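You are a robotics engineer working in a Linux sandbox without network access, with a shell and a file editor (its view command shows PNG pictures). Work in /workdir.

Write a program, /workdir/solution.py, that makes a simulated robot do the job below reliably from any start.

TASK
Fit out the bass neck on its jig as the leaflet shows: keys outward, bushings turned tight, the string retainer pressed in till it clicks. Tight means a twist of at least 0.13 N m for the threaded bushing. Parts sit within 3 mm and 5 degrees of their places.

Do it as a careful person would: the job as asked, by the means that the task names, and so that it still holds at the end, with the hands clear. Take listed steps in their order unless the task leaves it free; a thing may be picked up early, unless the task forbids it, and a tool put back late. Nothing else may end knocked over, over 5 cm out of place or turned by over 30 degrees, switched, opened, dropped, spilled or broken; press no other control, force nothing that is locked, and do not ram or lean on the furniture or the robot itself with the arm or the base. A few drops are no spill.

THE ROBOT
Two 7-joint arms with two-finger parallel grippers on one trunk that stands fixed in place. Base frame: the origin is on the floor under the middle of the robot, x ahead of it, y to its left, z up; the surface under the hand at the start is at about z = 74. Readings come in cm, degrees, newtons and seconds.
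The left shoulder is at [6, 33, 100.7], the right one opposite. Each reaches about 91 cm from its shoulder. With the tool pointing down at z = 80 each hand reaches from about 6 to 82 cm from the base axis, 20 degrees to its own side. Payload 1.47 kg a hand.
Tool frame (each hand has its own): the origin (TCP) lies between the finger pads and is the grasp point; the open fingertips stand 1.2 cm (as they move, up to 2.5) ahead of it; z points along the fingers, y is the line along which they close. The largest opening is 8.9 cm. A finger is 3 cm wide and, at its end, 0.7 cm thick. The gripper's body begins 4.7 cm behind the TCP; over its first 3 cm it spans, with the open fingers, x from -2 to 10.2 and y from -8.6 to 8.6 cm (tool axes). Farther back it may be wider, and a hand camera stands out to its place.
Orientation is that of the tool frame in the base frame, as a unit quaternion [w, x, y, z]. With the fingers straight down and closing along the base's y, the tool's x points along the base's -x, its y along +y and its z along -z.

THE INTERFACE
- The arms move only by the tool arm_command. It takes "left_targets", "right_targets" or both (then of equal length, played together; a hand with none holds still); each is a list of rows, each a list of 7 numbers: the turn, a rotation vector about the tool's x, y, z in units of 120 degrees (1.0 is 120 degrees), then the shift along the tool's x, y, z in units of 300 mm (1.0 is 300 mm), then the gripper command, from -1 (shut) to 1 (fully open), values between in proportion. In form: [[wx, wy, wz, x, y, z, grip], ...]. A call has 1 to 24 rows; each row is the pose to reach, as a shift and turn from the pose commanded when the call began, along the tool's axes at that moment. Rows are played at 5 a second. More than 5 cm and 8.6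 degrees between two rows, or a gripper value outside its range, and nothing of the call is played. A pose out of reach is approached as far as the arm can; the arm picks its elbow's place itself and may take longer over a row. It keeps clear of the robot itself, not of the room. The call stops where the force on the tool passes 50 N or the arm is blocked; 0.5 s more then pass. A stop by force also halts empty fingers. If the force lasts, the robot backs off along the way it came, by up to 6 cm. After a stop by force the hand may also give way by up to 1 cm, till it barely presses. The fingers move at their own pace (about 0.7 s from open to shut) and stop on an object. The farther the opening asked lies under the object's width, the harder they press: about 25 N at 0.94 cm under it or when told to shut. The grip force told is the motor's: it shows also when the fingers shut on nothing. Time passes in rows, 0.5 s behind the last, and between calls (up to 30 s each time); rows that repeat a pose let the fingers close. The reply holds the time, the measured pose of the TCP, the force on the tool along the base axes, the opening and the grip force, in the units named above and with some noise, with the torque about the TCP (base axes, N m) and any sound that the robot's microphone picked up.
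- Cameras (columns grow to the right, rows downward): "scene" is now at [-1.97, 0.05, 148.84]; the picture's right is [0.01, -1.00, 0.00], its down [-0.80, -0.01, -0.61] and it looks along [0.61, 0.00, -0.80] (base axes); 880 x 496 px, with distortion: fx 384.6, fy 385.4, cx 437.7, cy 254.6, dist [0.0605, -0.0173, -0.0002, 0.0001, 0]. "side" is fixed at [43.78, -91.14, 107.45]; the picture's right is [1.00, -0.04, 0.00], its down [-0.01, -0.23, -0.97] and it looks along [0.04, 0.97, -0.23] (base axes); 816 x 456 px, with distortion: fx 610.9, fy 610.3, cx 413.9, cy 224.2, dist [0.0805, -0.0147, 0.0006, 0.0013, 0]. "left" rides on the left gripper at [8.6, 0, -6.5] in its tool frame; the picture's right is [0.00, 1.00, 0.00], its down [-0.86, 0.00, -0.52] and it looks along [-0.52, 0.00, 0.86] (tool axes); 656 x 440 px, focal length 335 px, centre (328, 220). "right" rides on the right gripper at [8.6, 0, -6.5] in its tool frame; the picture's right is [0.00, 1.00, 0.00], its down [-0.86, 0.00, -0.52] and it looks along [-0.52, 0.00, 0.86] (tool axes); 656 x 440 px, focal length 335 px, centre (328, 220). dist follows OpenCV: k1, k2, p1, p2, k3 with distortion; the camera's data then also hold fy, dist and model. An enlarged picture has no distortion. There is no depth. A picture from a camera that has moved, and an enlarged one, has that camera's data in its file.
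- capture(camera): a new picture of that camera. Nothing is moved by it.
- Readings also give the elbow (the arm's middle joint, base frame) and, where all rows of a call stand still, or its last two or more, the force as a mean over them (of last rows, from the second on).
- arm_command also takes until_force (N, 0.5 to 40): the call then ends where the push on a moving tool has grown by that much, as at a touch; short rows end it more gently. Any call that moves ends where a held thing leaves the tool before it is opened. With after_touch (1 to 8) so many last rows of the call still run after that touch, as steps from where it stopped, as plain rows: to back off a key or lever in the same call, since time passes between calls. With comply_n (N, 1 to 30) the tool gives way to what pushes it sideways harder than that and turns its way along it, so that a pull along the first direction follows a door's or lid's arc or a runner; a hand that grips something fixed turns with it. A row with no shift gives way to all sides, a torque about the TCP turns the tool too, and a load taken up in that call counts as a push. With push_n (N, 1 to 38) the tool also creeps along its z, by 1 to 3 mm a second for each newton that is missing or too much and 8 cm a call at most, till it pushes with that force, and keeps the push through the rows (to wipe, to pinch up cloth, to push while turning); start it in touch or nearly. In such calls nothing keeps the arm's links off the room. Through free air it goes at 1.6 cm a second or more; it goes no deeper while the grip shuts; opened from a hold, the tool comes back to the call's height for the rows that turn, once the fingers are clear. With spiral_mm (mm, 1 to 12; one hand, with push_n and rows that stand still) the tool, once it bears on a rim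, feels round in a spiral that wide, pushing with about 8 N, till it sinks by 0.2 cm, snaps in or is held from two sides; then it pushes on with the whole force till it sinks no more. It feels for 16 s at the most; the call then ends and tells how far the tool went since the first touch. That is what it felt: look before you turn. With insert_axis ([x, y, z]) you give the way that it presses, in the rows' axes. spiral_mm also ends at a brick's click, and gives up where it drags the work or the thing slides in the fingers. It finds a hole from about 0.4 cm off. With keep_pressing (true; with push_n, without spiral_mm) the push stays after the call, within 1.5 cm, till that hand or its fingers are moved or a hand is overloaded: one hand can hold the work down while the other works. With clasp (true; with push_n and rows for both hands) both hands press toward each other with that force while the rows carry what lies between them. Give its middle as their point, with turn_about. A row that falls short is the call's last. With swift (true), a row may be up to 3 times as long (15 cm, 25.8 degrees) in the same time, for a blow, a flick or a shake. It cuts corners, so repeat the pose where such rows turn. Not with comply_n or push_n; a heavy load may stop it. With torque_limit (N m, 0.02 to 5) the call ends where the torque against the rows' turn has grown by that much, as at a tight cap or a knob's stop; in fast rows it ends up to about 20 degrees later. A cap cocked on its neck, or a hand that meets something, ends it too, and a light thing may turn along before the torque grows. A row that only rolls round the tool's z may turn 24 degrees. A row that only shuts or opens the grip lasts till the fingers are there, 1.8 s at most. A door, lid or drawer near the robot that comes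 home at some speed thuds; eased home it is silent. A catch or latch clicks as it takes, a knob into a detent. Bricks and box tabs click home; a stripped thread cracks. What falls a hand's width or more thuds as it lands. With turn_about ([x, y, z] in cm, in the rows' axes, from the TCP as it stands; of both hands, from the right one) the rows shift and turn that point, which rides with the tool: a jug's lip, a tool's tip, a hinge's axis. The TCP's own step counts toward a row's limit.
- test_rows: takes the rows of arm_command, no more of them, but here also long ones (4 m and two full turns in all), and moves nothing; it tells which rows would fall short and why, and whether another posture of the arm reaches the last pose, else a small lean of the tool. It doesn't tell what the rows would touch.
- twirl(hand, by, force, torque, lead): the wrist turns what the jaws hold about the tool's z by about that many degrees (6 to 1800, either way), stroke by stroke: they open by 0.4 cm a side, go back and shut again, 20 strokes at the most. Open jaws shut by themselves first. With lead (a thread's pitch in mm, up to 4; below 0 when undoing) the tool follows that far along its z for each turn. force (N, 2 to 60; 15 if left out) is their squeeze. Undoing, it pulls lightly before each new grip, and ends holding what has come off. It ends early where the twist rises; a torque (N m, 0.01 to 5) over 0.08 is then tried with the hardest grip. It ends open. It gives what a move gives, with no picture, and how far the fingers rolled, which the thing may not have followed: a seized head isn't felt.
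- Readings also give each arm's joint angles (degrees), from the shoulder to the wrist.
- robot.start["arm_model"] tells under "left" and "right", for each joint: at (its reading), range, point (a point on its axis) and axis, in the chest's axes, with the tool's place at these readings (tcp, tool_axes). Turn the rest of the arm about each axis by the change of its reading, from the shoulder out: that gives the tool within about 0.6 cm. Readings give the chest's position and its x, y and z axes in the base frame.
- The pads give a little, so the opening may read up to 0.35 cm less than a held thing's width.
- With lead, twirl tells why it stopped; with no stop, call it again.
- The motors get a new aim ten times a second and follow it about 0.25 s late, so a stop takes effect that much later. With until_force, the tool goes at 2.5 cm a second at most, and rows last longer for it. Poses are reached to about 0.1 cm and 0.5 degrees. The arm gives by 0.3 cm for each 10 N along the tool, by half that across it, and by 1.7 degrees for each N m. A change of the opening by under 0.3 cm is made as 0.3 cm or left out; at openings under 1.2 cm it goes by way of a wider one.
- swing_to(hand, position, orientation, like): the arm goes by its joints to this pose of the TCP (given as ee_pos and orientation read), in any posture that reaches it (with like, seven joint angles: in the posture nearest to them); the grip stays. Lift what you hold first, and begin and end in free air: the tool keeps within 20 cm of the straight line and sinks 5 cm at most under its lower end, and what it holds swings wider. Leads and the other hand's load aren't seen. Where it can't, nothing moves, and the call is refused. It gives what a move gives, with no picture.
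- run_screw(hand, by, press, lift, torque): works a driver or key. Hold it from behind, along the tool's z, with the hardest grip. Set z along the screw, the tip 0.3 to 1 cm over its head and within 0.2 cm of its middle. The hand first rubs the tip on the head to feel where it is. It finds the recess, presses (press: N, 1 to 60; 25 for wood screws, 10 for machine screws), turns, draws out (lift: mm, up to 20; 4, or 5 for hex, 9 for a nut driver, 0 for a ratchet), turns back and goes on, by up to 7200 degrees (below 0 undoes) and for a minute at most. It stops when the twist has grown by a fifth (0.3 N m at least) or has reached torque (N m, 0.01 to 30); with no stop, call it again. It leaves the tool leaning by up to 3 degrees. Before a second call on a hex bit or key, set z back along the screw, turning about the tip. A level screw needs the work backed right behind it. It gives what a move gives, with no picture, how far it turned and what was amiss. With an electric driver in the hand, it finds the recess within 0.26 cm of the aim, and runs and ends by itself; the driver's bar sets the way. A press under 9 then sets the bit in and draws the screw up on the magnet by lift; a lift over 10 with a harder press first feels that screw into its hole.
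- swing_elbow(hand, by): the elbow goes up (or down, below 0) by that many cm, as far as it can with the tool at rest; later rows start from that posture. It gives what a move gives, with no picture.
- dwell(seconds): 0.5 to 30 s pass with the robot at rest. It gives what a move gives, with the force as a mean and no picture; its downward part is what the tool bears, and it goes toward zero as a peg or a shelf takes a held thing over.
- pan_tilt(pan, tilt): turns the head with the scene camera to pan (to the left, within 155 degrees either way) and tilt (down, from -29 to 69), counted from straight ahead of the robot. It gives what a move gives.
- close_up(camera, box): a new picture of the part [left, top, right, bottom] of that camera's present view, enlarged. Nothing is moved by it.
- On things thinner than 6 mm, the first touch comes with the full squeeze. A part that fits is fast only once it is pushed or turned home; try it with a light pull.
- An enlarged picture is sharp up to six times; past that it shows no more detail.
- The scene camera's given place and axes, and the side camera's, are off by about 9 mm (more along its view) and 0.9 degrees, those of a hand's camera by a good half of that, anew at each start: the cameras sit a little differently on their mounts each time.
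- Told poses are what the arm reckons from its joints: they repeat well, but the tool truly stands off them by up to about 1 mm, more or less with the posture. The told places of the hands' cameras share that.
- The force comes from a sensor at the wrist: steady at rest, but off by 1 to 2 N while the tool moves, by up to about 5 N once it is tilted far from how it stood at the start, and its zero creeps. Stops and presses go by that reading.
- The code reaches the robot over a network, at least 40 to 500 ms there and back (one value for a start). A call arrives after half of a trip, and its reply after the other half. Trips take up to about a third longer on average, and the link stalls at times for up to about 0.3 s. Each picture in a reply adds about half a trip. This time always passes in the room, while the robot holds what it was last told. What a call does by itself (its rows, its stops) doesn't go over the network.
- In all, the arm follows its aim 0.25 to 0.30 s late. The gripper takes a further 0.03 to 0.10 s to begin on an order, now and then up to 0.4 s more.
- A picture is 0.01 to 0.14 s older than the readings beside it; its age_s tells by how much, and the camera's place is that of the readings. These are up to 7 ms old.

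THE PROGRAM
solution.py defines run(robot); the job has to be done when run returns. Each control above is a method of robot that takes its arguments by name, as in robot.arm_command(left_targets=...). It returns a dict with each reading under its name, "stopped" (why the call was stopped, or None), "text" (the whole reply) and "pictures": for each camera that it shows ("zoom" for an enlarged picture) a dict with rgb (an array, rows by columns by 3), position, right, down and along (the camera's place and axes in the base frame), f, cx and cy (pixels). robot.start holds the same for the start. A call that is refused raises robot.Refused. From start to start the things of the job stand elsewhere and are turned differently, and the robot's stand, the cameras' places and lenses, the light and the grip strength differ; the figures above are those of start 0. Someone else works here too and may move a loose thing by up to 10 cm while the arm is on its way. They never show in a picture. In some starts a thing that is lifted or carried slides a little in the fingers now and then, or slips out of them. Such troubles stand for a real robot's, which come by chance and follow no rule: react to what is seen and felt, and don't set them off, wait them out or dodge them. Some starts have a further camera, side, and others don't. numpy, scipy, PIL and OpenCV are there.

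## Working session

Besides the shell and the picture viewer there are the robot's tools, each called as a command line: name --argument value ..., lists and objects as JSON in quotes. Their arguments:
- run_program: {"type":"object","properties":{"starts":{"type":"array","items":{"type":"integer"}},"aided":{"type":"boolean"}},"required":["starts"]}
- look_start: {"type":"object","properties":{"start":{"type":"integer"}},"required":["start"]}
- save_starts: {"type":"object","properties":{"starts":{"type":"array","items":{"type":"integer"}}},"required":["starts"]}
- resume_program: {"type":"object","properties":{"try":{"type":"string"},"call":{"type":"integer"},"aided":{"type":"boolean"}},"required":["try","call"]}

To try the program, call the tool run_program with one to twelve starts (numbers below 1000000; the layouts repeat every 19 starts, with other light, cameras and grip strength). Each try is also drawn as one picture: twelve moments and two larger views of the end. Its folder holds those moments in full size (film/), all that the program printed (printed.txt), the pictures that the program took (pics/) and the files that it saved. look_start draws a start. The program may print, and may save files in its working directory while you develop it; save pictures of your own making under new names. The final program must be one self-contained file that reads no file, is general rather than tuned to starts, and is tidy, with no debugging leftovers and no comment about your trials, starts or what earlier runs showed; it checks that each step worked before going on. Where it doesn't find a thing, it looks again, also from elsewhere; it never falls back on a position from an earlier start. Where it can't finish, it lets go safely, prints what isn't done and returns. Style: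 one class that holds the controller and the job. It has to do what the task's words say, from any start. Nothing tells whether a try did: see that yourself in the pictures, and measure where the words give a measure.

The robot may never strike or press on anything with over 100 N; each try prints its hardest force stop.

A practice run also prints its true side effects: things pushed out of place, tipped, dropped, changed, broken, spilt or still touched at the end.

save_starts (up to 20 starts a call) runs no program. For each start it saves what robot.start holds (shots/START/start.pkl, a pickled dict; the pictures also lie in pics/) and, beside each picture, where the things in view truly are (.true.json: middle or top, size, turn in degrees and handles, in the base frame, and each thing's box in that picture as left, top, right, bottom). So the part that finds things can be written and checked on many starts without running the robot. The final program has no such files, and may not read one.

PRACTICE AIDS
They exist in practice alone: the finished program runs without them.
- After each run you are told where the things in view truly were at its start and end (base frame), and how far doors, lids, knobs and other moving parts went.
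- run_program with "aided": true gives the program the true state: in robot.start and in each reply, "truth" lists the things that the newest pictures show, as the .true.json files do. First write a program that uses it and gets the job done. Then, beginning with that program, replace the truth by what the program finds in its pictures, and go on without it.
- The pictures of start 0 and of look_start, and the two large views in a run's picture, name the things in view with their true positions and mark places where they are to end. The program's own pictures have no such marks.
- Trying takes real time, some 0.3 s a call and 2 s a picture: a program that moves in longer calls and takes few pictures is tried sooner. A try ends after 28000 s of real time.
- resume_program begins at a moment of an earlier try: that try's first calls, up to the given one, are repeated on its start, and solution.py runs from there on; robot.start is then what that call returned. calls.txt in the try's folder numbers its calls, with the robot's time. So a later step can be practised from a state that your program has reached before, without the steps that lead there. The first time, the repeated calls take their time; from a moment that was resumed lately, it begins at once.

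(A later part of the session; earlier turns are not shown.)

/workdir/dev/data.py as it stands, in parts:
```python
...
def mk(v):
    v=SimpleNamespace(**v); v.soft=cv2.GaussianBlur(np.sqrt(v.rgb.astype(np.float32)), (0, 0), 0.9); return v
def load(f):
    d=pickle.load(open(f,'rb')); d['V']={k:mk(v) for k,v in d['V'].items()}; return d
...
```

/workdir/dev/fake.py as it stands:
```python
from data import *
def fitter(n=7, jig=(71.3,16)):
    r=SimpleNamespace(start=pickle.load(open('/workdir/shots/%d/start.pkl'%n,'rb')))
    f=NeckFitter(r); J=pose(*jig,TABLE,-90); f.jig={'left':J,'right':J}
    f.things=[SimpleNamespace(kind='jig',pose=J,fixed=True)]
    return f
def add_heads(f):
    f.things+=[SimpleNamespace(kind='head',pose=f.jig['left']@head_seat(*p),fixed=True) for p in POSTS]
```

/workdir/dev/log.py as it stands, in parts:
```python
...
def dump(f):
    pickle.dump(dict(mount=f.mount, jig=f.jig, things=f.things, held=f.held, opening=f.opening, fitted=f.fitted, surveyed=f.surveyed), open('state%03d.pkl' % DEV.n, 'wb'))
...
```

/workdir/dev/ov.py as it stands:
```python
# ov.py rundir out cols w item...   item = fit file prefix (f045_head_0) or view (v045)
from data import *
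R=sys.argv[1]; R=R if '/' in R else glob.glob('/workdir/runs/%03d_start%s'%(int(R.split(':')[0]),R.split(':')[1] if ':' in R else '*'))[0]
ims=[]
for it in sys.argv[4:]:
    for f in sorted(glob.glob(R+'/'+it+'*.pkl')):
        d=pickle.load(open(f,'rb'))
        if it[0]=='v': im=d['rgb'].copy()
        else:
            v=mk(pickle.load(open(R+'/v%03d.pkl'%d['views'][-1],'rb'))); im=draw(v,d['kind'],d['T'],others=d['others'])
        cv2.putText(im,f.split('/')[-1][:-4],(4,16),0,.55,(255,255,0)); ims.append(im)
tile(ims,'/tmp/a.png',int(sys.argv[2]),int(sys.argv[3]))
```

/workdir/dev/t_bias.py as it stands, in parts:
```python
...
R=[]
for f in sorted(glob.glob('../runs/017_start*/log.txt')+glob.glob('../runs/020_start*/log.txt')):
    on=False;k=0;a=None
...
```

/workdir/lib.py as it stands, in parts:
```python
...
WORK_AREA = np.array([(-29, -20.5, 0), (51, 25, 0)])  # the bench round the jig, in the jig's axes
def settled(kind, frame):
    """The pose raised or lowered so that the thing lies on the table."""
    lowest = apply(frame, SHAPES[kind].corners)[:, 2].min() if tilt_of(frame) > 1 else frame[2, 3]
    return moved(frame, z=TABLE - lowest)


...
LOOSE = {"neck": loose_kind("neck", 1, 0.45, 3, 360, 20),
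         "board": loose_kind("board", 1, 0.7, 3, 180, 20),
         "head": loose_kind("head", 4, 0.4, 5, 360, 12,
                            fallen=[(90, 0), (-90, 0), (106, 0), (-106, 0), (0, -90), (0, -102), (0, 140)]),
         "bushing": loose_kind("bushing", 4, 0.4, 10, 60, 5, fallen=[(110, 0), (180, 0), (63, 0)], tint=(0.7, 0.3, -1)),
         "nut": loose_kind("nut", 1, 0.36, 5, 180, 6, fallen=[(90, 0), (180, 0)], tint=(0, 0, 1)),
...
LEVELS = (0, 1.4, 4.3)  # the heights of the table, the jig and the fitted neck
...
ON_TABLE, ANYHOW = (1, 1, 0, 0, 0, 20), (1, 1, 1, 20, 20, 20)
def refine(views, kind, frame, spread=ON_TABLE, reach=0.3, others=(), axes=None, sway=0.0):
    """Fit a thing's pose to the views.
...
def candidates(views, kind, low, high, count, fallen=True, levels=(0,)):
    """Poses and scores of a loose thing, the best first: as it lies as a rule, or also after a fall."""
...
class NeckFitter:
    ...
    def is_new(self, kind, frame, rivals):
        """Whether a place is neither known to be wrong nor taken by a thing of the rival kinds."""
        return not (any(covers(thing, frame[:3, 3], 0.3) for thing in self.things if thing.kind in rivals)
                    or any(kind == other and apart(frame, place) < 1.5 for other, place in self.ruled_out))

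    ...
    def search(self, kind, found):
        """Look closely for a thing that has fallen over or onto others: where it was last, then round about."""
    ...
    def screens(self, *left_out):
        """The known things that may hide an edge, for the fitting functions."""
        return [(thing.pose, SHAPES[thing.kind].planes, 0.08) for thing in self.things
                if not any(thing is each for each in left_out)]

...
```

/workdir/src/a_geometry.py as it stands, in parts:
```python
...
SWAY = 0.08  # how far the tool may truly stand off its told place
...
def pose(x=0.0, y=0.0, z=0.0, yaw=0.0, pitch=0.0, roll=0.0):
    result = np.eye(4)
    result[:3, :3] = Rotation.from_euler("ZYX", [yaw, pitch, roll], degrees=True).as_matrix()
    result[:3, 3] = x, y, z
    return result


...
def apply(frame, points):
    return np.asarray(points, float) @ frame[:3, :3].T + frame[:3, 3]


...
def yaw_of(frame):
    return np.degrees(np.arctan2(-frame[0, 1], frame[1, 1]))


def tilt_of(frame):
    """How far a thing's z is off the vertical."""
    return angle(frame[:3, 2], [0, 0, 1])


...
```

```bash
cd /workdir/dev && python3 ov.py 23:13 3 520 v110 v117 f117 v145 v152 f152 && cp /tmp/a.png /tmp/b.png && python3 ov.py 23:16 3 520 v094 v111 v127 v133 v135 v137; cd ..; ./lg 23:16 "call 137" 170 | grep -v "fit_anyhow" | head -40
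```

```text
== fit_head ((2.5, 2.5),) call 137
== survey () call 137
 best inspect bushing [162, 164] sup 0.97 ev 25 [ 47.67 -13.15 74. ] yaw 45.3 tilt 0 d [-0.01 -0.03 0 0. 0 0.17]
 best inspect bushing [166, 168] sup 0.94 ev 15 [ 43.28 -12.45 74. ] yaw -4.0 tilt 0 d [-0.01 0.07 0 0. 0 -0.02]
 things [('neck', [72.5, 15.3], -93), ('board', [43.3, -27.3], 90), ('head', [43.4, -12.4], 80), ('bushing', [48.4, -0.1], 20), ('bushing', [52.2, -39.9], 0), ('nut', [62
 plan head fit left w 0.9 o 2.3 lean 0 roll 0 to [58.8 8.51 75.2 ] tilt 0 0.0s
 best inspect head [171, 173] sup 0.10 ev -61 [ 43.23 -14.21 75.19] yaw 4.4 tilt 90 d [ -1.84 -0.11 1.2 -75.48 58.58 -58.58]
 fit inspect head [171, 173, 175] sup 0.08 ev -99 [ 43.22 -14.24 75.19] yaw 4.9 tilt 90 d [0 0 -0.04 0 -0.56 0 ]
head 4: the head is not where it was seen
== fit_head ((2.5, 2.5),) call 175
== survey () call 175
 best inspect head [200, 202] sup 0.23 ev -46 [ 71.29 -40.66 75.19] yaw -179.4 tilt 90 d [ -1. -4. 6.34 0.83 75.97 162.91]
 fit inspect head [200, 202, 204] sup 0.20 ev -82 [ 71.31 -40.72 75.19] yaw -179.3 tilt 90 d [-0.03 0 0.05 0 -0.15 0 ]
 best inspect head [206, 208] sup 0.39 ev -9 [ 70.57 -22.34 78.32] yaw -4.0 tilt 140 d [ 1.65 0.1 1.91 0 -115.07 137.13]
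 fit inspect head [206, 208, 210] sup 0.38 ev -14 [ 70.67 -22.36 78.32] yaw -3.9 tilt 140 d [-0.1 -0.01 -0.01 0 0.07 -0.08]
 best inspect head [212, 214] sup 0.30 ev -21 [ 67.97 -15.83 75.79] yaw 87.6 tilt 106 d [ -1.93 -3.41 2.28 -24.83 28.25 85.69]
 fit inspect head [212, 214, 216] sup 0.28 ev -33 [ 67.95 -15.82 75.79] yaw 87.6 tilt 106 d [0 0.02 -0.01 0.01 0 0 ]
 best inspect head [218, 220] sup 0.23 ev -50 [ 70.98 -40.72 75.49] yaw 85.7 tilt 90 d [ 0.19 -3.86 6.08 -42.34 36.05 85.52]
 fit inspect head [218, 220, 222] sup 0.24 ev -71 [ 71.1 -40.75 75.49] yaw 86.1 tilt 90 d [ 0 -0.12 0.01 0.42 0 0 ]
 best inspect head [225, 227] sup 0.27 ev -44 [79.82 -2.48 75.79] yaw 25.4 tilt 106 d [ 1.87 -0.04 3.28 -41. -13.11 -97.55]
 fit inspect head [225, 227, 229] sup 0.27 ev -66 [79.81 -2.44 75.79] yaw 25.1 tilt 106 d [0 0.03 0.01 0.25 0 0.07]
 things [('neck', [72.5, 15.3], -93), ('board', [43.3, -27.3], 90), ('bushing', [47.6, -13.1], 40), ('bushing', [43.2, -12.5], 0), ('bushing', [48.4, -0.1], 20), ('bushin
 plan head move right w 0.9 o 2.3 lean 23 roll 4 to [41.31 4.97 74. ] tilt 0 1.5s
 best inspect head [232, 234] sup 0.28 ev -29 [75.32 -1.19 75.49] yaw -178.8 tilt 90 d [ 1.74 2.93 -0.21 -9.71 2.31 93.95]
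 fit inspect head [232, 234, 236] sup 0.33 ev -33 [75.21 -1.1 75.49] yaw 179.9 tilt 90 d [ 0 -0.09 0.12 1.32 0 0 ]
head 4: the head is not where it was seen
== fit_head ((2.5, 2.5),) call 236
== survey () call 236
 best inspect head [262, 264] sup 0.40 ev -9 [ 68.65 -24.75 78.32] yaw -3.9 tilt 140 d [ 0.14 0.01 0.01 0 0.68 -0.81]
 fit inspect head [262, 264, 266] sup 0.33 ev -24 [ 68.68 -24.72 78.32] yaw -3.7 tilt 140 d [-0.03 0.02 0.02 0 0.17 -0.21]
 best inspect head [268, 270] sup 0.17 ev -49 [79.5 -3.52 78.32] yaw -89.9 tilt 140 d [ 1.63 1.22 1.02 0 0.09 -0.1 ]
 fit inspect head [268, 270, 272] sup 0.15 ev -80 [79.52 -3.43 78.32] yaw -89.8 tilt 140 d [ 0.09 0.01 0.01 0 0.03 -0.03]
 things [('neck', [72.5, 15.2], -93), ('board', [43.3, -27.3], 90), ('bushing', [43.2, -12.5], 0), ('bushing', [47.6, -13.1], 40), ('bushing', [48.4, -0.1], 20), ('bushin
head 4: neither hand can get at the head
Not done: head 4, neck, bushing 1, bushing 2, bushing 3
```

View /tmp/b.png

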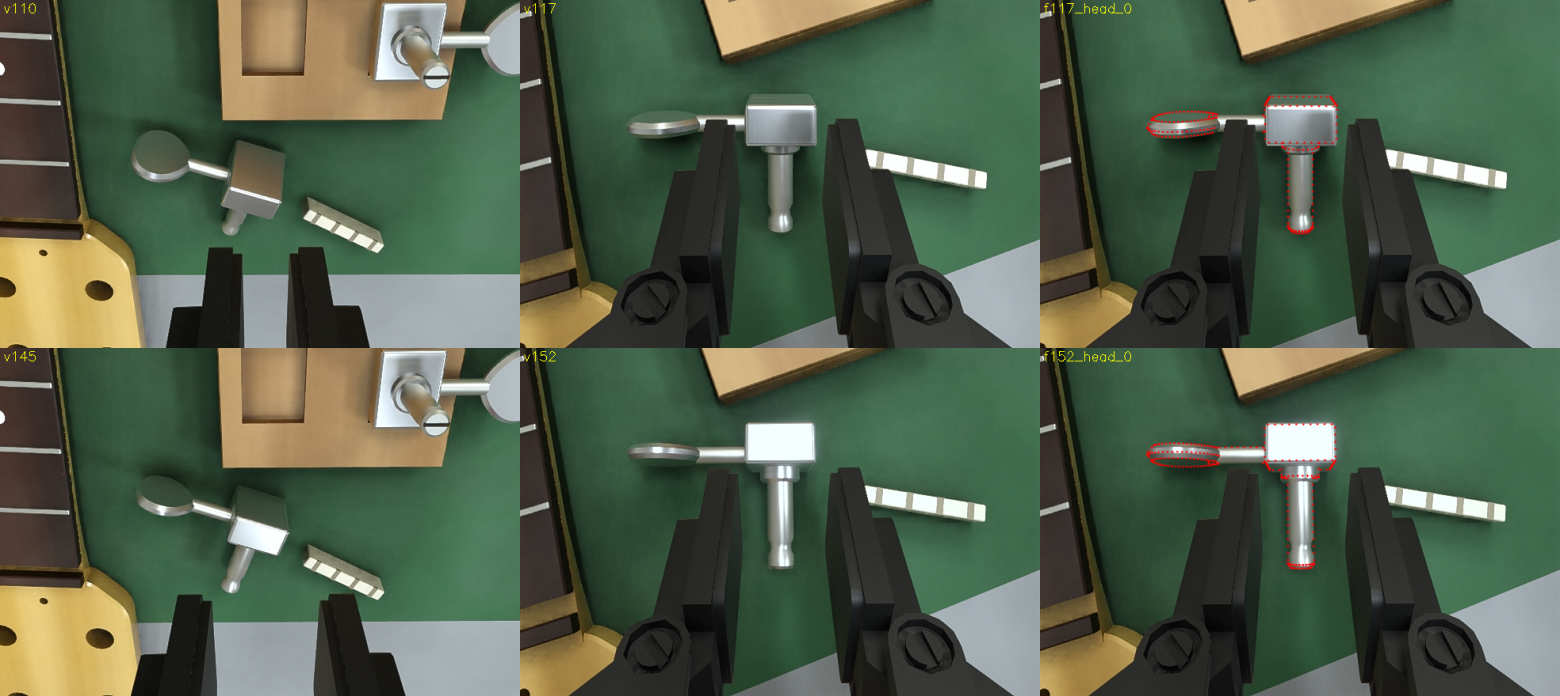

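View /tmp/a.png

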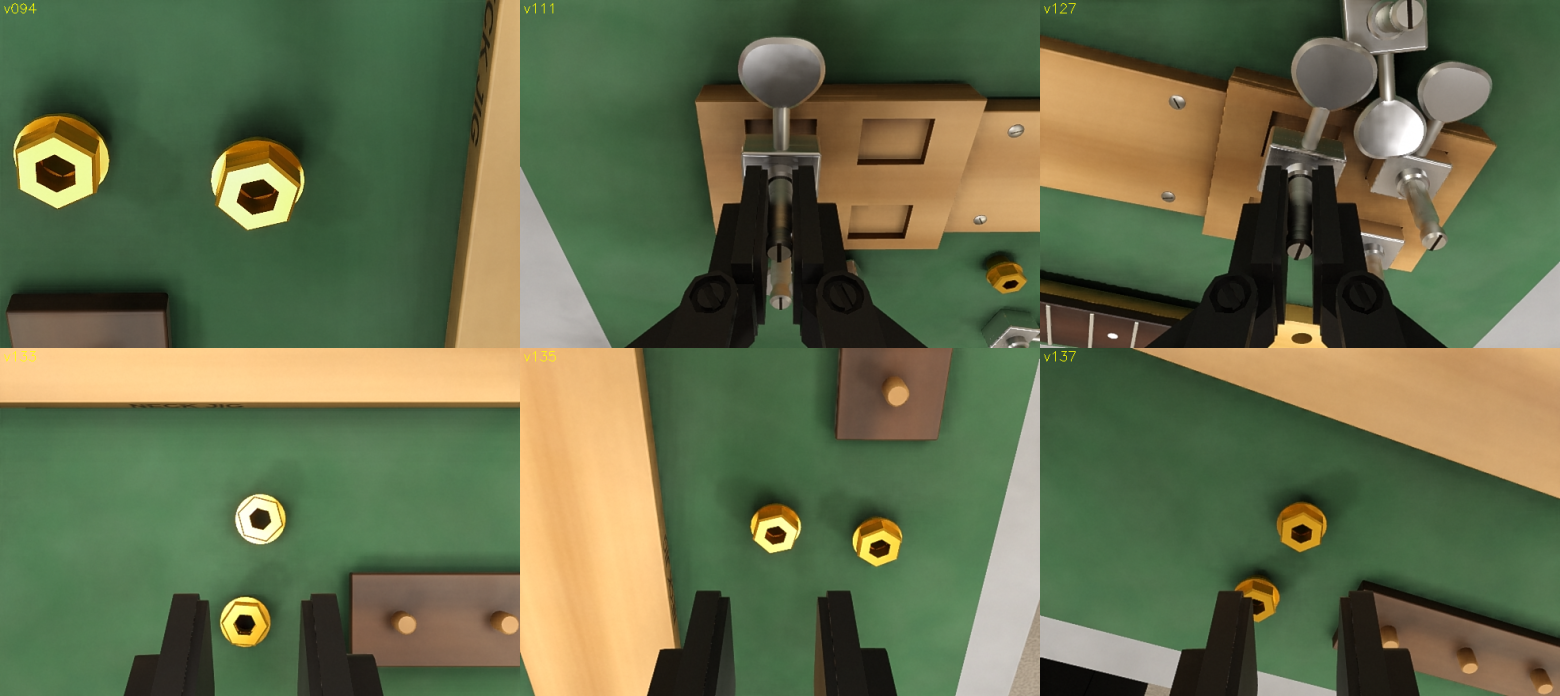

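```bash
cd /workdir && for f in runs/01[4-9]_*/log.txt runs/02[01]_*/log.txt; do grep -H -B2 "left the tool" $f | sed 's/ q \[.*\] M \[[^]]*\]//; s/  */ /g; s/runs\///; s/\/log.txt//' | cut -c1-170; done | grep -v "^--" | head -70; grep -c SLID runs/01[4-9]_*/log.txt runs/02[01]_*/log.txt | sed 's/runs\///; s/\/log.txt//' | tr '\n' ' '
```

```text
014_start1-#75 173s grip<take arm_c l n=2 [45.44 13.48 78.9 ] yaw -171.9 tilt 0.1 w 0.87 F [-0.4, -0.3, 0.1] 
014_start1-#76 174s move<take arm_c l n=3 [45.45 13.49 80.08] yaw -171.9 tilt 0.2 w 0.87 F [-0.4, -0.5, -0.7] 
014_start1:#77 177s move<carry arm_c l n=24 [49.17 13.51 81.23] yaw 138.8 tilt 0.1 w 0.00 F [-0.2, -0.1, 0.1] stopped in row 9 (left hand): the held thing left the tool
014_start1-#99 234s grip<take arm_c l n=2 [48.29 13.67 78.88] yaw 150.2 tilt 0.2 w 0.87 F [-0.6, -0.5, 0.0] 
014_start1-#100 235s move<take arm_c l n=3 [48.36 13.69 80.04] yaw 150.2 tilt 0.4 w 0.87 F [-0.3, 0.0, -0.4] 
014_start1:#101 239s move<carry arm_c l n=23 [56.18 13.48 81.32] yaw 48.4 tilt 0.1 w 0.00 F [-0.1, -0.6, 0.3] stopped in row 17 (left hand): the held thing left the tool
014_start1-#152 356s grip<take arm_c l n=2 [42.18 2.21 78.95] yaw -174.2 tilt 0.4 w 0.87 F [-0.5, 0.3, 1.1] 
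014_start1-#153 358s move<take arm_c l n=3 [42.16 2.16 80.1 ] yaw -174.2 tilt 0.4 w 0.87 F [-0.5, 0.0, -0.6] 
014_start1:#154 363s move<carry arm_c l n=24 [56.14 7.49 81.29] yaw 42.1 tilt 0.1 w 0.00 F [-0.1, 0.0, 0.4] stopped in row 23 (left hand): the held thing left the tool
015_start9-#312 1067s grip<take arm_c r n=2 [ 41.83 -12.71 76.83] yaw 89.8 tilt 0.4 w 0.39 F [-0.5, -0.1, 0.2] 
015_start9-#313 1069s move<take arm_c r n=3 [ 41.82 -12.69 78. ] yaw 89.8 tilt 0.4 w 0.39 F [0.0, 0.0, 0.1] 
015_start9:#314 1070s move<rise arm_c r n=4 [ 41.76 -12.63 87.92] yaw 89.8 tilt 0.5 w 0.00 F [-0.2, 0.0, 0.1] stopped in row 4 (right hand): the held thing left the tool
016_start8-#128 255s grip<take arm_c l n=2 [28.63 40.57 79.12] yaw 121.3 tilt 19.9 w 0.88 F [0.1, 0.7, 0.3] 
016_start8-#129 256s move<take arm_c l n=3 [28.61 40.57 80.32] yaw 121.3 tilt 19.9 w 0.88 F [-0.1, 0.7, -0.4] 
016_start8:#130 259s move<carry arm_c l n=21 [34.57 23.19 83.48] yaw 43.6 tilt 20.1 w 0.00 F [0.2, 0.6, 0.3] stopped in row 13 (left hand): the held thing left the tool
016_start8-#276 681s grip<take arm_c l n=2 [26.44 7.25 77.52] yaw 133.8 tilt 0.1 w 1.68 F [0.1, 0.8, 0.4] 
016_start8-#277 683s move<take arm_c l n=3 [26.45 7.28 78.69] yaw 133.8 tilt 0.1 w 1.68 F [0.1, 0.8, 0.1] 
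016_start8:#278 684s move<carry arm_c l n=13 [31.32 10.44 80.59] yaw 147.2 tilt 0.3 w 0.00 F [0.0, 0.9, 0.1] stopped in row 4 (left hand): the held thing left the tool
017_start15-#103 203s grip<take arm_c l n=2 [38.36 34.65 78.94] yaw 103.5 tilt 0.1 w 0.87 F [-1.0, 0.1, 0.4] 
017_start15-#104 204s move<take arm_c l n=3 [38.4 34.65 80.14] yaw 103.5 tilt 0.1 w 0.87 F [-0.5, -0.2, -1.1] 
017_start15:#105 207s move<carry arm_c l n=16 [47.6 18.95 85.03] yaw 149.1 tilt 0.3 w 0.00 F [-0.4, 0.4, -0.1] stopped in row 9 (left hand): the held thing left the tool
020_start7- best sight_held neck [204] sup 0.96 ev 66 [86.27 12.21 75.82] yaw -102.1 tilt 3 d [ 0.54 0.26 -0.48 -1.97 2.36 -0.51]
020_start7- SLID [ 0.54 0.26 -0.48] [-1.97 2.36 -0.51]
020_start7:#205 428s move<carry arm_c r n=10 [73.84 -4.81 87.16] yaw -96.9 tilt 38.7 w 0.00 F [-0.6, 0.2, -0.7] stopped in row 7 (right hand): the held thing left the too
021_start12-#46 94s grip<take arm_c l n=2 [58.89 30.05 78.9 ] yaw 35.6 tilt 0.1 w 0.88 F [-0.1, -0.1, 0.8] 
021_start12-#47 95s move<take arm_c l n=3 [58.89 30.04 80.04] yaw 35.6 tilt 0.0 w 0.88 F [-0.7, 0.2, -0.9] 
021_start12:#48 97s move<carry arm_c l n=8 [58.61 18.57 81.44] yaw 30.3 tilt 0.2 w 0.00 F [0.0, 0.1, 0.3] stopped in row 7 (left hand): the held thing left the tool
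014_start1:0 014_start2:0 014_start3:0 014_start4:0 015_start10:0 015_start2:0 015_start4:0 015_start5:0 015_start6:0 015_start7:0 015_start8:0 015_start9:0 016_start10:3 016_start2:2 016_start4:0 016_start8:4 017_start11:5 017_start12:6 017_start13:4 017_start14:4 017_start15:3 017_start16:6 017_start17:1 017_start18:0 019_start7:0 020_start1:1 020_start17:1 020_start4:1 020_start6:2 020_start7:1 021_start11:3 021_start12:3 021_start17:1 021_start7:3 
```

```bash
cd /workdir && for f in runs/0*/log.txt; do grep -H -A7 "plan head move" $f | grep -v "inspect\|fit_anyhow\|travel" | sed 's/ q \[.*\] M \[[^]]*\]//; s/  */ /g; s/runs\///; s/\/log.txt//' | cut -c1-150; done | grep "plan head move\|left the" | uniq | head -40; grep -h DROPPED runs/02[23]*/log.txt | cut -c1-330
```

```text
023_start13: plan head move left w 0.9 o 2.3 lean 46 roll 0 to [46.25 22.02 75.49] tilt 90 1.4s
023_start13: plan head move left w 0.9 o 2.3 lean 45 roll 0 to [46.25 22.02 74. ] tilt 0 2.1s
023_start13: plan head move left w 0.9 o 2.3 lean 45 roll 0 to [46.25 22.02 74. ] tilt 0 1.1s
023_start16: plan head move right w 0.9 o 2.3 lean 23 roll 4 to [41.31 4.97 74. ] tilt 0 1.5s
023_start4: plan head move left w 0.9 o 2.3 lean 45 roll -0 to [46.32 7.02 74. ] tilt 0 1.2s
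023_start4: plan head move left w 0.9 o 2.3 lean 45 roll -1 to [46.32 7.02 74. ] tilt 0 1.3s
   DROPPED head at [53.24 13.01 84.39] [('machin', [61.9, 34.4, 76.4], -137.0, 0), ('machin', [60.9, 18.5, 77.6], 90.0, 0), ('machin', [50.8, 12.4, 78.0], -104.0, 0), ('machin', [51.7, 18.5, 77.6], -89.0, 0)]
   DROPPED bushing at [57.86 16.41 87.82] [('thread', [37.8, -20.2, 74.8], 78.0, 0), ('thread', [48.6, -16.7, 74.8], -25.0, 0), ('thread', [56.1, 12.4, 78.8], 148.0, 0), ('thread', [53.8, 18.5, 78.0], -168.0, 0), ('bushin', [43.3, -22.5, 74.9], -90.0, 0)]
   DROPPED nut at [56.34  8.69 86.36] [('bone n', [49.6, 3.9, 74.3], 176.0, 90)]
   DROPPED retainer at [ 48.08 -10.88  84.47] [('string', [46.6, -9.0, 74.6], -104.0, 63)]
   DROPPED head at [58.8  13.52 84.55] [('machin', [58.3, 37.5, 76.4], 147.0, 0), ('machin', [56.7, 13.5, 77.6], -90.0, 0), ('machin', [56.7, 18.5, 77.6], -90.0, 0), ('machin', [65.9, 18.5, 77.6], 90.0, 0)]
   DROPPED bushing at [62.66 16.41 87.15] [('thread', [57.9, -34.5, 74.8], 21.0, 0), ('thread', [60.6, 12.9, 78.8], 28.0, 0), ('thread', [58.8, 18.5, 78.0], 134.0, 0), ('thread', [41.5, -25.3, 74.8], -155.0, 0), ('bushin', [48.3, -22.5, 74.9], -90.0, 0)]
   DROPPED nut at [61.33  8.81 85.92] [('bone n', [61.3, 8.8, 78.7], -90.0, 0)]
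   DROPPED retainer at [51.29 -5.18 84.87] [('string', [51.2, 5.8, 74.6], -114.0, 63)]
   DROPPED head at [47.65 12.66 84.41] [('machin', [32.8, 11.3, 76.4], 156.0, 0), ('machin', [55.9, 18.5, 77.6], 90.0, 0), ('machin', [46.7, 18.5, 77.6], -90.0, 0), ('machin', [43.3, 10.4, 76.9], -80.0, 22)]
   DROPPED bushing at [53.68 18.63 87.47] [('thread', [33.6, -23.9, 74.8], 33.0, 0), ('thread', [47.0, -29.8, 74.8], 72.0, 0), ('thread', [48.8, 18.5, 78.0], -47.0, 0), ('thread', [53.3, 17.1, 78.8], 93.0, 0)]
   DROPPED nut at [50.32  6.73 86.06] [('bone n', [49.4, 4.1, 79.3], 62.0, 0)]
   DROPPED retainer at [44.94 -5.17 85.8 ] [('string', [44.0, -1.3, 74.8], 27.0, 90)]
   DROPPED neck at [65.32 -8.23 89.66] [('bass n', [72.3, -8.0, 75.8], -86.0, 14)]
   DROPPED neck at [51.12  0.15 88.8 ] [('bass n', [49.4, 0.6, 77.0], 103.0, 4)]
   DROPPED neck at [51.3  -6.39 88.58] [('bass n', [51.3, -7.2, 77.6], -90.0, 0)]
   DROPPED bushing at [48.75  8.46 88.1 ] [('thread', [48.8, 13.5, 78.0], 73.0, 0), ('thread', [58.7, -36.2, 74.8], -169.0, 0), ('thread', [43.8, 5.5, 74.9], 84.0, 67), ('thread', [53.8, 13.5, 78.0], -47.0, 0), ('bushin', [38.3, -27.5, 74.9], -90.0, 0)]
   DROPPED head at [62.61 31.15 85.01] [('machin', [67.1, 35.8, 75.1], -109.0, 108), ('machin', [56.7, 28.5, 77.6], -90.0, 0), ('machin', [54.1, 3.8, 76.4], -88.0, 0), ('machin', [72.5, -4.0, 76.4], 175.0, 0)]
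   DROPPED head at [54.65 11.49 88.63] [('machin', [48.4, 30.3, 76.4], -43.0, 0), ('machin', [51.7, 13.5, 77.6], -90.0, 0), ('machin', [41.2, -4.8, 76.4], -12.0, 0), ('machin', [49.4, 10.7, 77.3], 112.0, 18)]
   DROPPED neck at [65.3  -8.2  89.65] [('bass n', [69.5, -8.2, 76.0], -91.0, 17)]
   DROPPED bushing at [58.85  8.49 88.08] [('thread', [61.7, -38.9, 74.8], 164.0, 0), ('thread', [63.8, 13.5, 78.6], 30.0, 0), ('thread', [58.8, 13.5, 78.6], -90.0, 0), ('thread', [50.3, -0.3, 74.8], 120.0, 180), ('bushin', [48.3, -27.5, 74.9], -90.0, 0)]
   DROPPED head at [63.82 13.46 84.48] [('machin', [63.0, 6.3, 77.1], -11.0, 90), ('machin', [56.7, 13.5, 77.6], -90.0, 0), ('machin', [52.4, -2.2, 76.4], -95.0, 0), ('machin', [43.2, -16.5, 76.4], -178.0, 0)]
   DROPPED neck at [61.28 -9.72 88.94] [('bass n', [69.3, -6.5, 76.0], -93.0, 16)]
   DROPPED bushing at [58.83 13.55 87.46] [('thread', [51.8, -10.0, 74.8], 148.0, 0), ('thread', [43.4, -37.1, 74.8], 152.0, 0), ('thread', [57.2, 11.6, 78.8], 37.0, 0), ('thread', [66.1, -11.1, 74.8], 129.0, 0), ('bushin', [48.3, -27.5, 74.9], -90.0, 0)]
   DROPPED neck at [51.02  0.15 88.72] [('bass n', [49.6, 0.3, 77.0], 102.0, 4)]
   DROPPED neck at [51.25 -6.55 88.52] [('bass n', [51.9, -7.1, 78.2], -88.0, 4)]
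   DROPPED bushing at [48.76  8.45 88.22] [('thread', [48.8, 13.5, 78.6], 90.0, 0), ('thread', [58.7, -36.2, 74.8], -169.0, 0), ('thread', [44.8, 6.5, 75.0], 161.0, 99), ('thread', [53.8, 13.5, 78.6], -30.0, 0), ('bushin', [38.3, -27.5, 74.9], -90.0, 0)]
```

```bash
cd /workdir/dev && cat data.py; nproc; free -g | head -2; cat t_any.py | head -40
```

```text
import sys; sys.path.insert(0,'/workdir')
from lib import *
import pickle,time,glob,os
np.set_printoptions(precision=2,suppress=True,linewidth=200)
def mk(v):
    v=SimpleNamespace(**v); v.soft=cv2.GaussianBlur(np.sqrt(v.rgb.astype(np.float32)), (0, 0), 0.9); return v
def load(f):
    d=pickle.load(open(f,'rb')); d['V']={k:mk(v) for k,v in d['V'].items()}; return d
def tile(ims,f,cols=3,w=656):
    ims=[cv2.resize(i,(w,int(w*i.shape[0]/i.shape[1])),interpolation=cv2.INTER_AREA) for i in ims]
    h=max(i.shape[0] for i in ims); ims=[np.pad(i,((0,h-i.shape[0]),(0,0),(0,0))) for i in ims]
    while len(ims)%cols: ims.append(0*ims[0])
    cv2.imwrite(f,np.vstack([np.hstack(ims[i:i+cols]) for i in range(0,len(ims),cols)])[...,::-1])
def draw(v,kind,T,im=None,others=(),col=(255,0,0),r=10):
    im=v.rgb.copy() if im is None else im; sh=SHAPES[kind]
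    s=outline_from(sh,apply(inv(T),v.camera[:3,3])); s[s]=in_sight(v,apply(T,sh.points[s]),others)
    for p in project(v,apply(inv(v.camera)@T,sh.points[s])): cv2.circle(im,(int(p[0]*16),int(p[1]*16)),r,col,-1,cv2.LINE_AA,4)
    return im
NAMES={'machine head':'head','threaded bushing':'bushing','bone nut':'nut','string retainer':'retainer','bass neck':'neck','bushing board':'board'}
def true_pose(t):
    k=NAMES[t['name']]; x,y,z=t['centre']; T=pose(x,y,t['foot_top_z'][0],t['yaw'])
    if k=='head': T=T@pose(0,2.15)
    if k=='neck': T=T@pose(-18.25)
    if k=='retainer': T=pose(x,y,z,t['yaw'])
    return k,T
def full(f):
    d=load(f); c=pickle.load(open(f.replace('data','cal'),'rb'))
    for v in d['V'].values(): v.camera=v.tool@(c['ml'] if v.hand=='left' else c['mr'])
    d['J']=c['J']; d['true']=[true_pose(t) for t in d['T'] if t['name'] in NAMES]
    return d
2
               total        used        free      shared  buff/cache   available
Mem:               3           0           3           0           0           3
from fake import *
def views(r,ns): return [mk(pickle.load(open('../runs/%s/v%03d.pkl'%(r,n),'rb'))) for n in ns]
for r,n in (('022_start9',225),('022_start9',266),('022_start5',169),('020_start7',235),('022_start18',116)):
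    d=pickle.load(open(sorted(glob.glob('../runs/%s/f%03d_*'%(r,n)))[0],'rb')); t=time.time()
    fit=fit_anyhow(views(r,d['views']),d['kind'],d['frame'][:2,3],d['others']); print(r,d['kind'],'%.2f'%fit.support,fit.pose[:3,3],'%.1f %.1f'%(yaw_of(fit.pose),tilt_of(fit.pose)),'%.0fs'%(time.time()-t))
for r,n in (('022_start18',367),('022_start14',383)):
    d=pickle.load(open(sorted(glob.glob('../runs/%s/f%03d_*'%(r,n)))[0],'rb')); t=time.time()
    fit=fit_anyhow(views(r,d['views']),d['kind'],d['frame'][:2,3],d['others']); print(r,d['kind'],'%.2f'%fit.support,fit.pose[:3,3],'%.1f %.1f'%(yaw_of(fit.pose),tilt_of(fit.pose)),'%.0fs'%(time.time()-t))
f=fitter(9); s=pickle.load(open('../runs/022_start9/state402.pkl','rb')); vars(f).update(s)
b=[t for t in f.things if t.kind=='bushing' and tilt_of(t.pose)>40][0]; t=time.time()
g=f.moving_grasp(b,[f.jig['left']@pose(2.5,-2.5,3.2,a) for a in range(0,360,60)]); T=b.pose@g.hold; print(g.hand,g.width,g.total,T[:3,3],yaw_of(T),angle(T[:3,2],[0,0,-1]),g.goal[:3,3],tilt_of(g.goal),time.time()-t)
```

```bash
cd /workdir/dev && cat > sv.py <<'EOF'
from fake import *
import re
def surveys(run):
    """(call number, state, wide views) for each survey in a run"""
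    R='/workdir/runs/'+run; L=open(R+'/log.txt').read()
    for m in re.finditer(r'== survey \(\) call (\d+)',L):
        n=int(m.group(1)); V=[]
        for k in range(n+1,n+40):
            p=R+'/v%03d.pkl'%k
            if os.path.exists(p):
                d=pickle.load(open(p,'rb'))
                if d['f']>340: break
                V.append(mk(d))
        f=fitter(int(run.split('start')[1])%19); vars(f).update(pickle.load(open(R+'/state%03d.pkl'%n,'rb')))
        yield n,f,V[:10]
def area(f):
    c=apply(f.jig['left'],WORK_AREA)[:,:2]; return c.min(0),c.max(0)
EOF
cat > t_sv.py <<'EOF'
from sv import *
for run,want in (('023_start16',67),('023_start16',137),('023_start5',190),('022_start18',None)):
  for n,f,V in surveys(run):
    if want and n!=want or not want and n<60: continue
    print(run,n,len(V)); f.things=[t for t in f.things if t.fixed]; t=time.time()
    C=candidates(V,'head',*area(f),12,fallen=False)
    for T,s in C:
        a=refine(V,'head',T,ON_TABLE,0.3,f.screens(),sway=SWAY); b=refine(V,'head',T,ANYHOW,0.6,f.screens(),sway=SWAY)
        print('  %.2f'%s,T[:3,3],'%.0f'%yaw_of(T),'sup %.2f %.0f | %.2f %.0f'%(a.support,a.evidence,b.support,b.evidence),b.pose[:3,3],'%.0f'%tilt_of(b.pose))
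    print(time.time()-t); break
EOF
python3 t_sv.py
```

```text
023_start16 67 10
  0.57 [41.56 -2.76 74.  ] -10 sup 0.85 280 | 0.85 280 [41.62 -2.72 73.94] 1
  0.45 [ 47.43 -13.13  74.  ] -100 sup 0.35 -126 | 0.36 -121 [ 47.32 -13.2   73.86] 2
  0.44 [ 43.43 -12.38  74.  ] 80 sup 0.37 -112 | 0.38 -103 [ 43.48 -11.88  73.87] 13
  0.42 [49.81 31.87 74.  ] -45 sup 0.80 154 | 0.80 153 [49.77 31.91 73.84] 0
  0.33 [ 39.06 -12.51  74.  ] 90 sup 0.29 -131 | 0.28 -139 [ 39.21 -12.07  72.88] 14
  0.31 [40.81 -6.88 74.  ] 170 sup 0.41 -70 | 0.42 -64 [40.74 -6.79 73.97] 4
  0.31 [36.56 -7.26 74.  ] 95 sup 0.34 -107 | 0.35 -105 [36.57 -6.82 74.04] 4
  0.30 [39.31 -3.01 74.  ] 20 sup 0.38 -93 | 0.40 -77 [39.34 -2.85 74.2 ] 3
  0.29 [ 43.43 -13.88  74.  ] 100 sup 0.34 -129 | 0.35 -123 [ 43.34 -14.01  73.97] 2
  0.29 [ 46.18 -15.51  74.  ] -135 sup 0.22 -231 | 0.26 -207 [ 46.4  -15.36  74.16] 6
  0.29 [43.43 -3.63 74.  ] -40 sup 0.43 -49 | 0.44 -45 [43.44 -3.66 73.97] 4
  0.27 [ 39.31 -14.01  74.  ] 110 sup 0.25 -156 | 0.27 -145 [ 39.44 -13.98  73.5 ] 10
10.493122577667236
023_start16 137 10
  0.45 [ 47.43 -13.13  74.  ] -100 sup 0.36 -119 | 0.34 -139 [ 47.25 -13.12  73.77] 3
  0.43 [ 43.43 -12.38  74.  ] 80 sup 0.37 -105 | 0.38 -104 [ 43.46 -12.02  73.81] 6
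  0.32 [ 39.06 -12.51  74.  ] 90 sup 0.28 -132 | 0.29 -130 [ 39.12 -12.17  73.  ] 12
  0.29 [ 43.43 -13.88  74.  ] 100 sup 0.33 -140 | 0.33 -143 [ 43.37 -14.14  73.84] 4
  0.28 [ 46.18 -15.51  74.  ] -135 sup 0.23 -222 | 0.26 -205 [ 46.41 -15.33  74.16] 7
  0.27 [ 40.31 -15.38  74.  ] 135 sup 0.25 -170 | 0.26 -161 [ 40.58 -15.71  73.33] 6
  0.27 [ 44.68 -10.13  74.  ] 45 sup 0.23 -227 | 0.24 -222 [ 44.41 -10.19  74.32] 6
  0.27 [50.81  3.24 74.  ] -35 sup 0.27 -163 | 0.28 -152 [51.17  3.21 74.02] 4
  0.27 [ 46.68 -10.01  74.  ] -55 sup 0.19 -253 | 0.20 -247 [ 47.04 -10.4   74.01] 7
  0.27 [ 39.31 -14.01  74.  ] 110 sup 0.25 -155 | 0.27 -142 [ 39.37 -13.8   73.48] 9
  0.26 [ 44.06 -15.26  74.  ] 120 sup 0.27 -192 | 0.29 -173 [ 43.74 -15.14  73.92] 4
  0.26 [ 39.31 -11.01  74.  ] 70 sup 0.25 -161 | 0.27 -150 [ 39.33 -10.75  73.61] 8
10.896804332733154
023_start5 190 10
  0.34 [ 42.55 -31.72  74.  ] -95 sup 0.40 -49 | 0.41 -43 [ 42.42 -31.85  73.75] 5
  0.30 [ 54.05 -34.34  74.  ] 105 sup 0.25 -101 | 0.28 -90 [ 54.05 -33.88  73.48] 11
  0.29 [ 62.3  -34.09  74.  ] -100 sup 0.25 -122 | 0.26 -118 [ 62.11 -34.53  72.8 ] 12
  0.28 [ 67.42 -25.84  74.  ] -115 sup 0.46 -24 | 0.46 -23 [ 67.75 -25.89  73.94] 3
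  0.28 [58.67 13.53 74.  ] 95 sup 0.44 -9 | 0.56 9 [58.87 12.99 74.05] 4
  0.28 [ 58.17 -29.09  74.  ] -0 sup 0.18 -183 | 0.19 -180 [ 58.33 -28.78  74.69] 4
  0.27 [ 36.55 -27.72  74.  ] 25 sup 0.28 -80 | 0.29 -81 [ 36.81 -27.8   73.37] 8
  0.26 [ 54.3  -31.84  74.  ] 70 sup 0.20 -140 | 0.20 -146 [ 54.69 -30.95  74.2 ] 14
  0.26 [58.67 18.78 74.  ] 90 sup 0.46 -5 | 0.54 7 [58.96 18.02 74.38] 12
  0.26 [ 67.3  -22.09  74.  ] -60 sup 0.44 -39 | 0.47 -16 [ 67.46 -21.8   73.91] 6
  0.26 [ 59.67 -25.84  74.  ] 115 sup 0.35 -84 | 0.38 -66 [ 59.42 -25.24  74.28] 6
  0.26 [ 64.67 -20.09  74.  ] -15 sup 0.22 -186 | 0.29 -137 [ 65.23 -20.22  73.57] 2
9.90861439704895
022_start18 88 10
  0.49 [31.73  9.3  74.  ] 155 sup 0.83 153 | 0.84 159 [31.77  9.33 73.88] 1
  0.36 [45.73 11.43 74.  ] -70 sup 0.56 39 | 0.59 64 [45.98 11.33 74.03] 5
  0.31 [45.98  9.93 74.  ] -90 sup 0.56 39 | 0.59 61 [46.28 10.24 74.18] 8
  0.29 [ 48.85 -33.82  74.  ] -155 sup 0.41 -45 | 0.43 -36 [ 48.86 -33.67  73.63] 4
  0.29 [31.85 -7.57 74.  ] 95 sup 0.29 -115 | 0.31 -102 [31.59 -7.19 74.07] 5
  0.29 [ 47.1  -29.82  74.  ] 155 sup 0.32 -80 | 0.38 -62 [ 47.61 -29.83  74.  ] 8
  0.29 [ 34.73 -11.32  74.  ] 160 sup 0.21 -171 | 0.27 -129 [ 34.91 -11.48  73.96] 6
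  0.28 [ 48.35 -18.95  74.  ] -65 sup 0.32 -117 | 0.32 -116 [ 48.23 -18.6   74.23] 2
  0.28 [33.73  9.05 74.  ] 180 sup 0.38 -66 | 0.40 -50 [33.86  9.05 73.92] 5
  0.28 [ 46.73 -33.95  74.  ] 175 sup 0.36 -67 | 0.38 -57 [ 46.93 -34.1   73.74] 3
  0.28 [32.1  -6.07 74.  ] 75 sup 0.29 -112 | 0.31 -98 [31.71 -6.69 74.31] 5
  0.28 [ 50.73 -31.82  74.  ] -120 sup 0.29 -123 | 0.27 -131 [ 51.01 -31.91  74.  ] 9
9.467210531234741
```

```bash
cd /workdir/dev && cat > t_sv2.py <<'EOF'
from sv import *
P=[settled('head',pose(pitch=p,roll=r)) for p,r in ((0,20),(0,-20),(20,0),(-20,0))]
LOOSE['head'].restings=LOOSE['head'].restings+P
for run,want,near in (('023_start16',67,(54.6,11.5)),('023_start16',137,(54.6,11.5)),('023_start5',190,(53.8,18.5)),('022_start18',88,(47.6,12.7)),('023_start13',84,(62.6,31))):
  for n,f,V in surveys(run):
    if n!=want: continue
    print(run,n,len(V)); f.things=[t for t in f.things if t.fixed or t.kind!='head']; t=time.time()
    C=candidates(V,'head',*area(f),10,levels=LEVELS)
    t1=time.time()-t
    C=[(T,s) for T,s in C if f.is_new('head',T,['head'])]
    C.sort(key=lambda e: norm(e[0][:2,3]-near)/200-e[1])
    R=[]
    for i,(T,s) in enumerate(C[:80]):
        b=refine(V,'head',T,ANYHOW,0.6,f.screens(),sway=SWAY); R.append((b.evidence,b.support,i,s,b.pose))
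    R.sort(key=lambda r:-r[0])
    for r in R[:6]: print('   ev %.0f sup %.2f rank %d score %.2f'%r[:4],r[4][:3,3],'%.0f %.0f'%(yaw_of(r[4]),tilt_of(r[4])))
    print(len(C),t1,time.time()-t); break
EOF
python3 t_sv2.py
```

```text
Still running in the background as job /tmp/bash_jobs.1000/6b12ab0d1e0d (pid 8353).
```

```bash
cat /tmp/bash_jobs.1000/6b12ab0d1e0d/stdout /tmp/bash_jobs.1000/6b12ab0d1e0d/stderr
```

```text
023_start16 67 10
   ev 280 sup 0.85 rank 0 score 0.57 [41.62 -2.72 73.94] -12 1
   ev 238 sup 0.84 rank 2 score 0.47 [48.15 10.28 74.19] 112 17
   ev 153 sup 0.69 rank 23 score 0.45 [41.8  -2.77 74.01] -11 12
   ev 153 sup 0.80 rank 31 score 0.42 [49.77 31.91 73.84] -43 0
   ev 146 sup 0.69 rank 27 score 0.44 [41.38 -2.62 73.96] -11 12
   ev 90 sup 0.63 rank 60 score 0.29 [48.1  10.09 74.43] 111 18
348 127.54997324943542 143.51687169075012
023_start16 137 10
   ev 222 sup 0.85 rank 13 score 0.41 [48.15 10.25 74.19] 112 17
   ev 48 sup 0.57 rank 20 score 0.39 [47.8  10.08 75.13] 112 3
   ev 41 sup 0.58 rank 61 score 0.28 [47.65 10.42 74.39] 119 17
   ev 31 sup 0.54 rank 78 score 0.26 [47.48 11.21 75.52] 100 16
   ev 16 sup 0.59 rank 15 score 0.56 [ 69.24 -22.35  78.38] -10 144
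   ev 9 sup 0.54 rank 6 score 0.57 [ 68.09 -20.83  82.63] 172 139
329 148.65942454338074 163.64040422439575
023_start5 190 10
   ev 148 sup 0.70 rank 5 score 0.35 [54.1  18.12 75.25] -98 9
   ev 139 sup 0.67 rank 4 score 0.37 [54.11 18.08 75.76] -98 17
   ev 133 sup 0.67 rank 29 score 0.29 [54.07 17.77 75.4 ] -99 20
   ev 75 sup 0.60 rank 20 score 0.31 [54.09 18.29 74.79] -93 12
   ev 56 sup 0.57 rank 67 score 0.24 [54.14 18.65 75.31] -94 16
   ev 46 sup 0.57 rank 21 score 0.30 [54.17 18.7  74.73] -96 23
320 142.55189657211304 165.4954116344452
022_start18 88 10
   ev 254 sup 0.83 rank 5 score 0.44 [46.05 10.81 75.32] -79 22
   ev 159 sup 0.84 rank 10 score 0.49 [31.77  9.33 73.88] 157 1
   ev 89 sup 0.69 rank 37 score 0.38 [32.    9.32 73.78] 157 11
   ev 75 sup 0.60 rank 48 score 0.27 [45.87 10.88 75.2 ] -80 12
   ev 66 sup 0.63 rank 34 score 0.39 [31.66  9.44 74.95] 155 16
   ev 64 sup 0.59 rank 22 score 0.36 [45.98 11.33 74.03] -72 5
335 169.86133456230164 190.80254673957825
023_start13 84 10
   ev 280 sup 0.84 rank 1 score 0.60 [56.08  3.68 73.75] -88 0
   ev 217 sup 0.89 rank 20 score 0.34 [64.33 34.16 75.73] 71 106
   ev 215 sup 0.88 rank 0 score 0.55 [64.33 34.16 75.73] 71 106
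   ev 175 sup 0.84 rank 9 score 0.55 [72.2  -6.3  73.75] 175 0
   ev 137 sup 0.67 rank 38 score 0.43 [56.16  3.88 73.92] -89 13
   ev 104 sup 0.63 rank 45 score 0.42 [56.16  3.44 74.17] -88 14
343 169.6023416519165 185.82989811897278
```

```bash
cd /workdir/dev && cat > t_sv3.py <<'EOF'
from sv import *
import ast
out=[]
for run in ('022_start0','022_start14','022_start18','022_start9','023_start3','023_start4','023_start9'):
  L=open('/workdir/runs/'+run+'/log.txt').read()
  S={n:(f,V) for n,f,V in surveys(run)}
  for m in re.finditer(r'DROPPED (\w+) at \[(.*?)\] (\[.*\])',L):
    kind=m.group(1)
    if kind in('neck','head'): continue
    near=np.array(m.group(2).split(),float)[:2]; n=int(re.search(r'== survey \(\) call (\d+)',L[m.end():]).group(1)); f,V=S[n]
    others=[t for t in f.things if t.kind==kind and (t.fixed or norm(t.pose[:2,3]-near)>3)]
    tr=[np.array(x[1]) for x in ast.literal_eval(m.group(3)) if x[0]!='bushin']
    tr=[p for p in tr if all(norm(p[:2]-t.pose[:2,3])>1 for t in others)][0]
    f.things=[t for t in f.things if t.kind!=kind]+others; t=time.time()
    C=candidates(V,kind,*area(f),10,levels=LEVELS)
    C=[(T,s) for T,s in C if f.is_new(kind,T,[kind])]
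    R=[]
    for T,s in C:
        b=refine(V,kind,T,ANYHOW,0.4,f.screens(),sway=SWAY); R.append((s,b.support,b.evidence,norm(T[:2,3]-near),norm(T[:2,3]-tr[:2]),b.pose[2,3]-settled(kind,b.pose)[2,3]))
    R=np.array(R); out.append((run,kind,R)); print(run,kind,tr,len(V),len(R),'%.0fs'%(time.time()-t),flush=True)
    pickle.dump(out,open('/tmp/sv3.pkl','wb'))
EOF
nohup python3 t_sv3.py > /tmp/sv3.log 2>&1 &
sleep 1; cat > t_any2.py <<'EOF'
from sv import *
def views(r,ns): return [mk(pickle.load(open('../runs/%s/v%03d.pkl'%(r,n),'rb'))) for n in ns]
d=pickle.load(open(sorted(glob.glob('../runs/023_start5/f218_*'))[0],'rb')); V=views('023_start5',d['views'])
for p in [(54.1,18.12,75.25,-98,0,9),(54.11,18.08,75.76,-98,0,17),(54.07,17.77,75.4,-99,14,14),(54.07,17.77,75.4,-99,-14,14)]:
  for reach in (.4,.8,1.2):
    fit=refine(V,'head',pose(*p),ANYHOW,reach,d['others'],sway=SWAY); print(p,reach,'%.2f'%fit.support,fit.pose[:3,3],Rotation.from_matrix(fit.pose[:3,:3]).as_euler('ZYX',degrees=True))
EOF
python3 t_any2.py
```

```text
(54.1, 18.12, 75.25, -98, 0, 9) 0.4 0.47 [53.99 18.22 74.92] [-98.24  -0.54  10.04]
(54.1, 18.12, 75.25, -98, 0, 9) 0.8 0.80 [54.11 17.97 75.69] [-100.38   -9.62   13.82]
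(54.1, 18.12, 75.25, -98, 0, 9) 1.2 0.82 [54.1  17.96 75.69] [-100.43   -9.67   13.88]
(54.11, 18.08, 75.76, -98, 0, 17) 0.4 0.58 [54.09 18.04 75.66] [-100.08   -4.88   14.17]
(54.11, 18.08, 75.76, -98, 0, 17) 0.8 0.82 [54.1  17.96 75.69] [-100.43   -9.67   13.88]
(54.11, 18.08, 75.76, -98, 0, 17) 1.2 0.82 [54.1  17.96 75.69] [-100.43   -9.67   13.88]
(54.07, 17.77, 75.4, -99, 14, 14) 0.4 0.31 [54.04 17.68 75.55] [-101.8    14.16   14.6 ]
(54.07, 17.77, 75.4, -99, 14, 14) 0.8 0.31 [54.08 17.93 75.53] [-101.3    17.62   16.11]
(54.07, 17.77, 75.4, -99, 14, 14) 1.2 0.31 [54.13 18.11 75.6 ] [-99.2   20.05  16.99]
(54.07, 17.77, 75.4, -99, -14, 14) 0.4 0.82 [54.1  17.96 75.69] [-100.41   -9.66   13.87]
(54.07, 17.77, 75.4, -99, -14, 14) 0.8 0.82 [54.1  17.96 75.69] [-100.41   -9.66   13.87]
(54.07, 17.77, 75.4, -99, -14, 14) 1.2 0.83 [54.1  17.96 75.69] [-100.42   -9.67   13.88]
```

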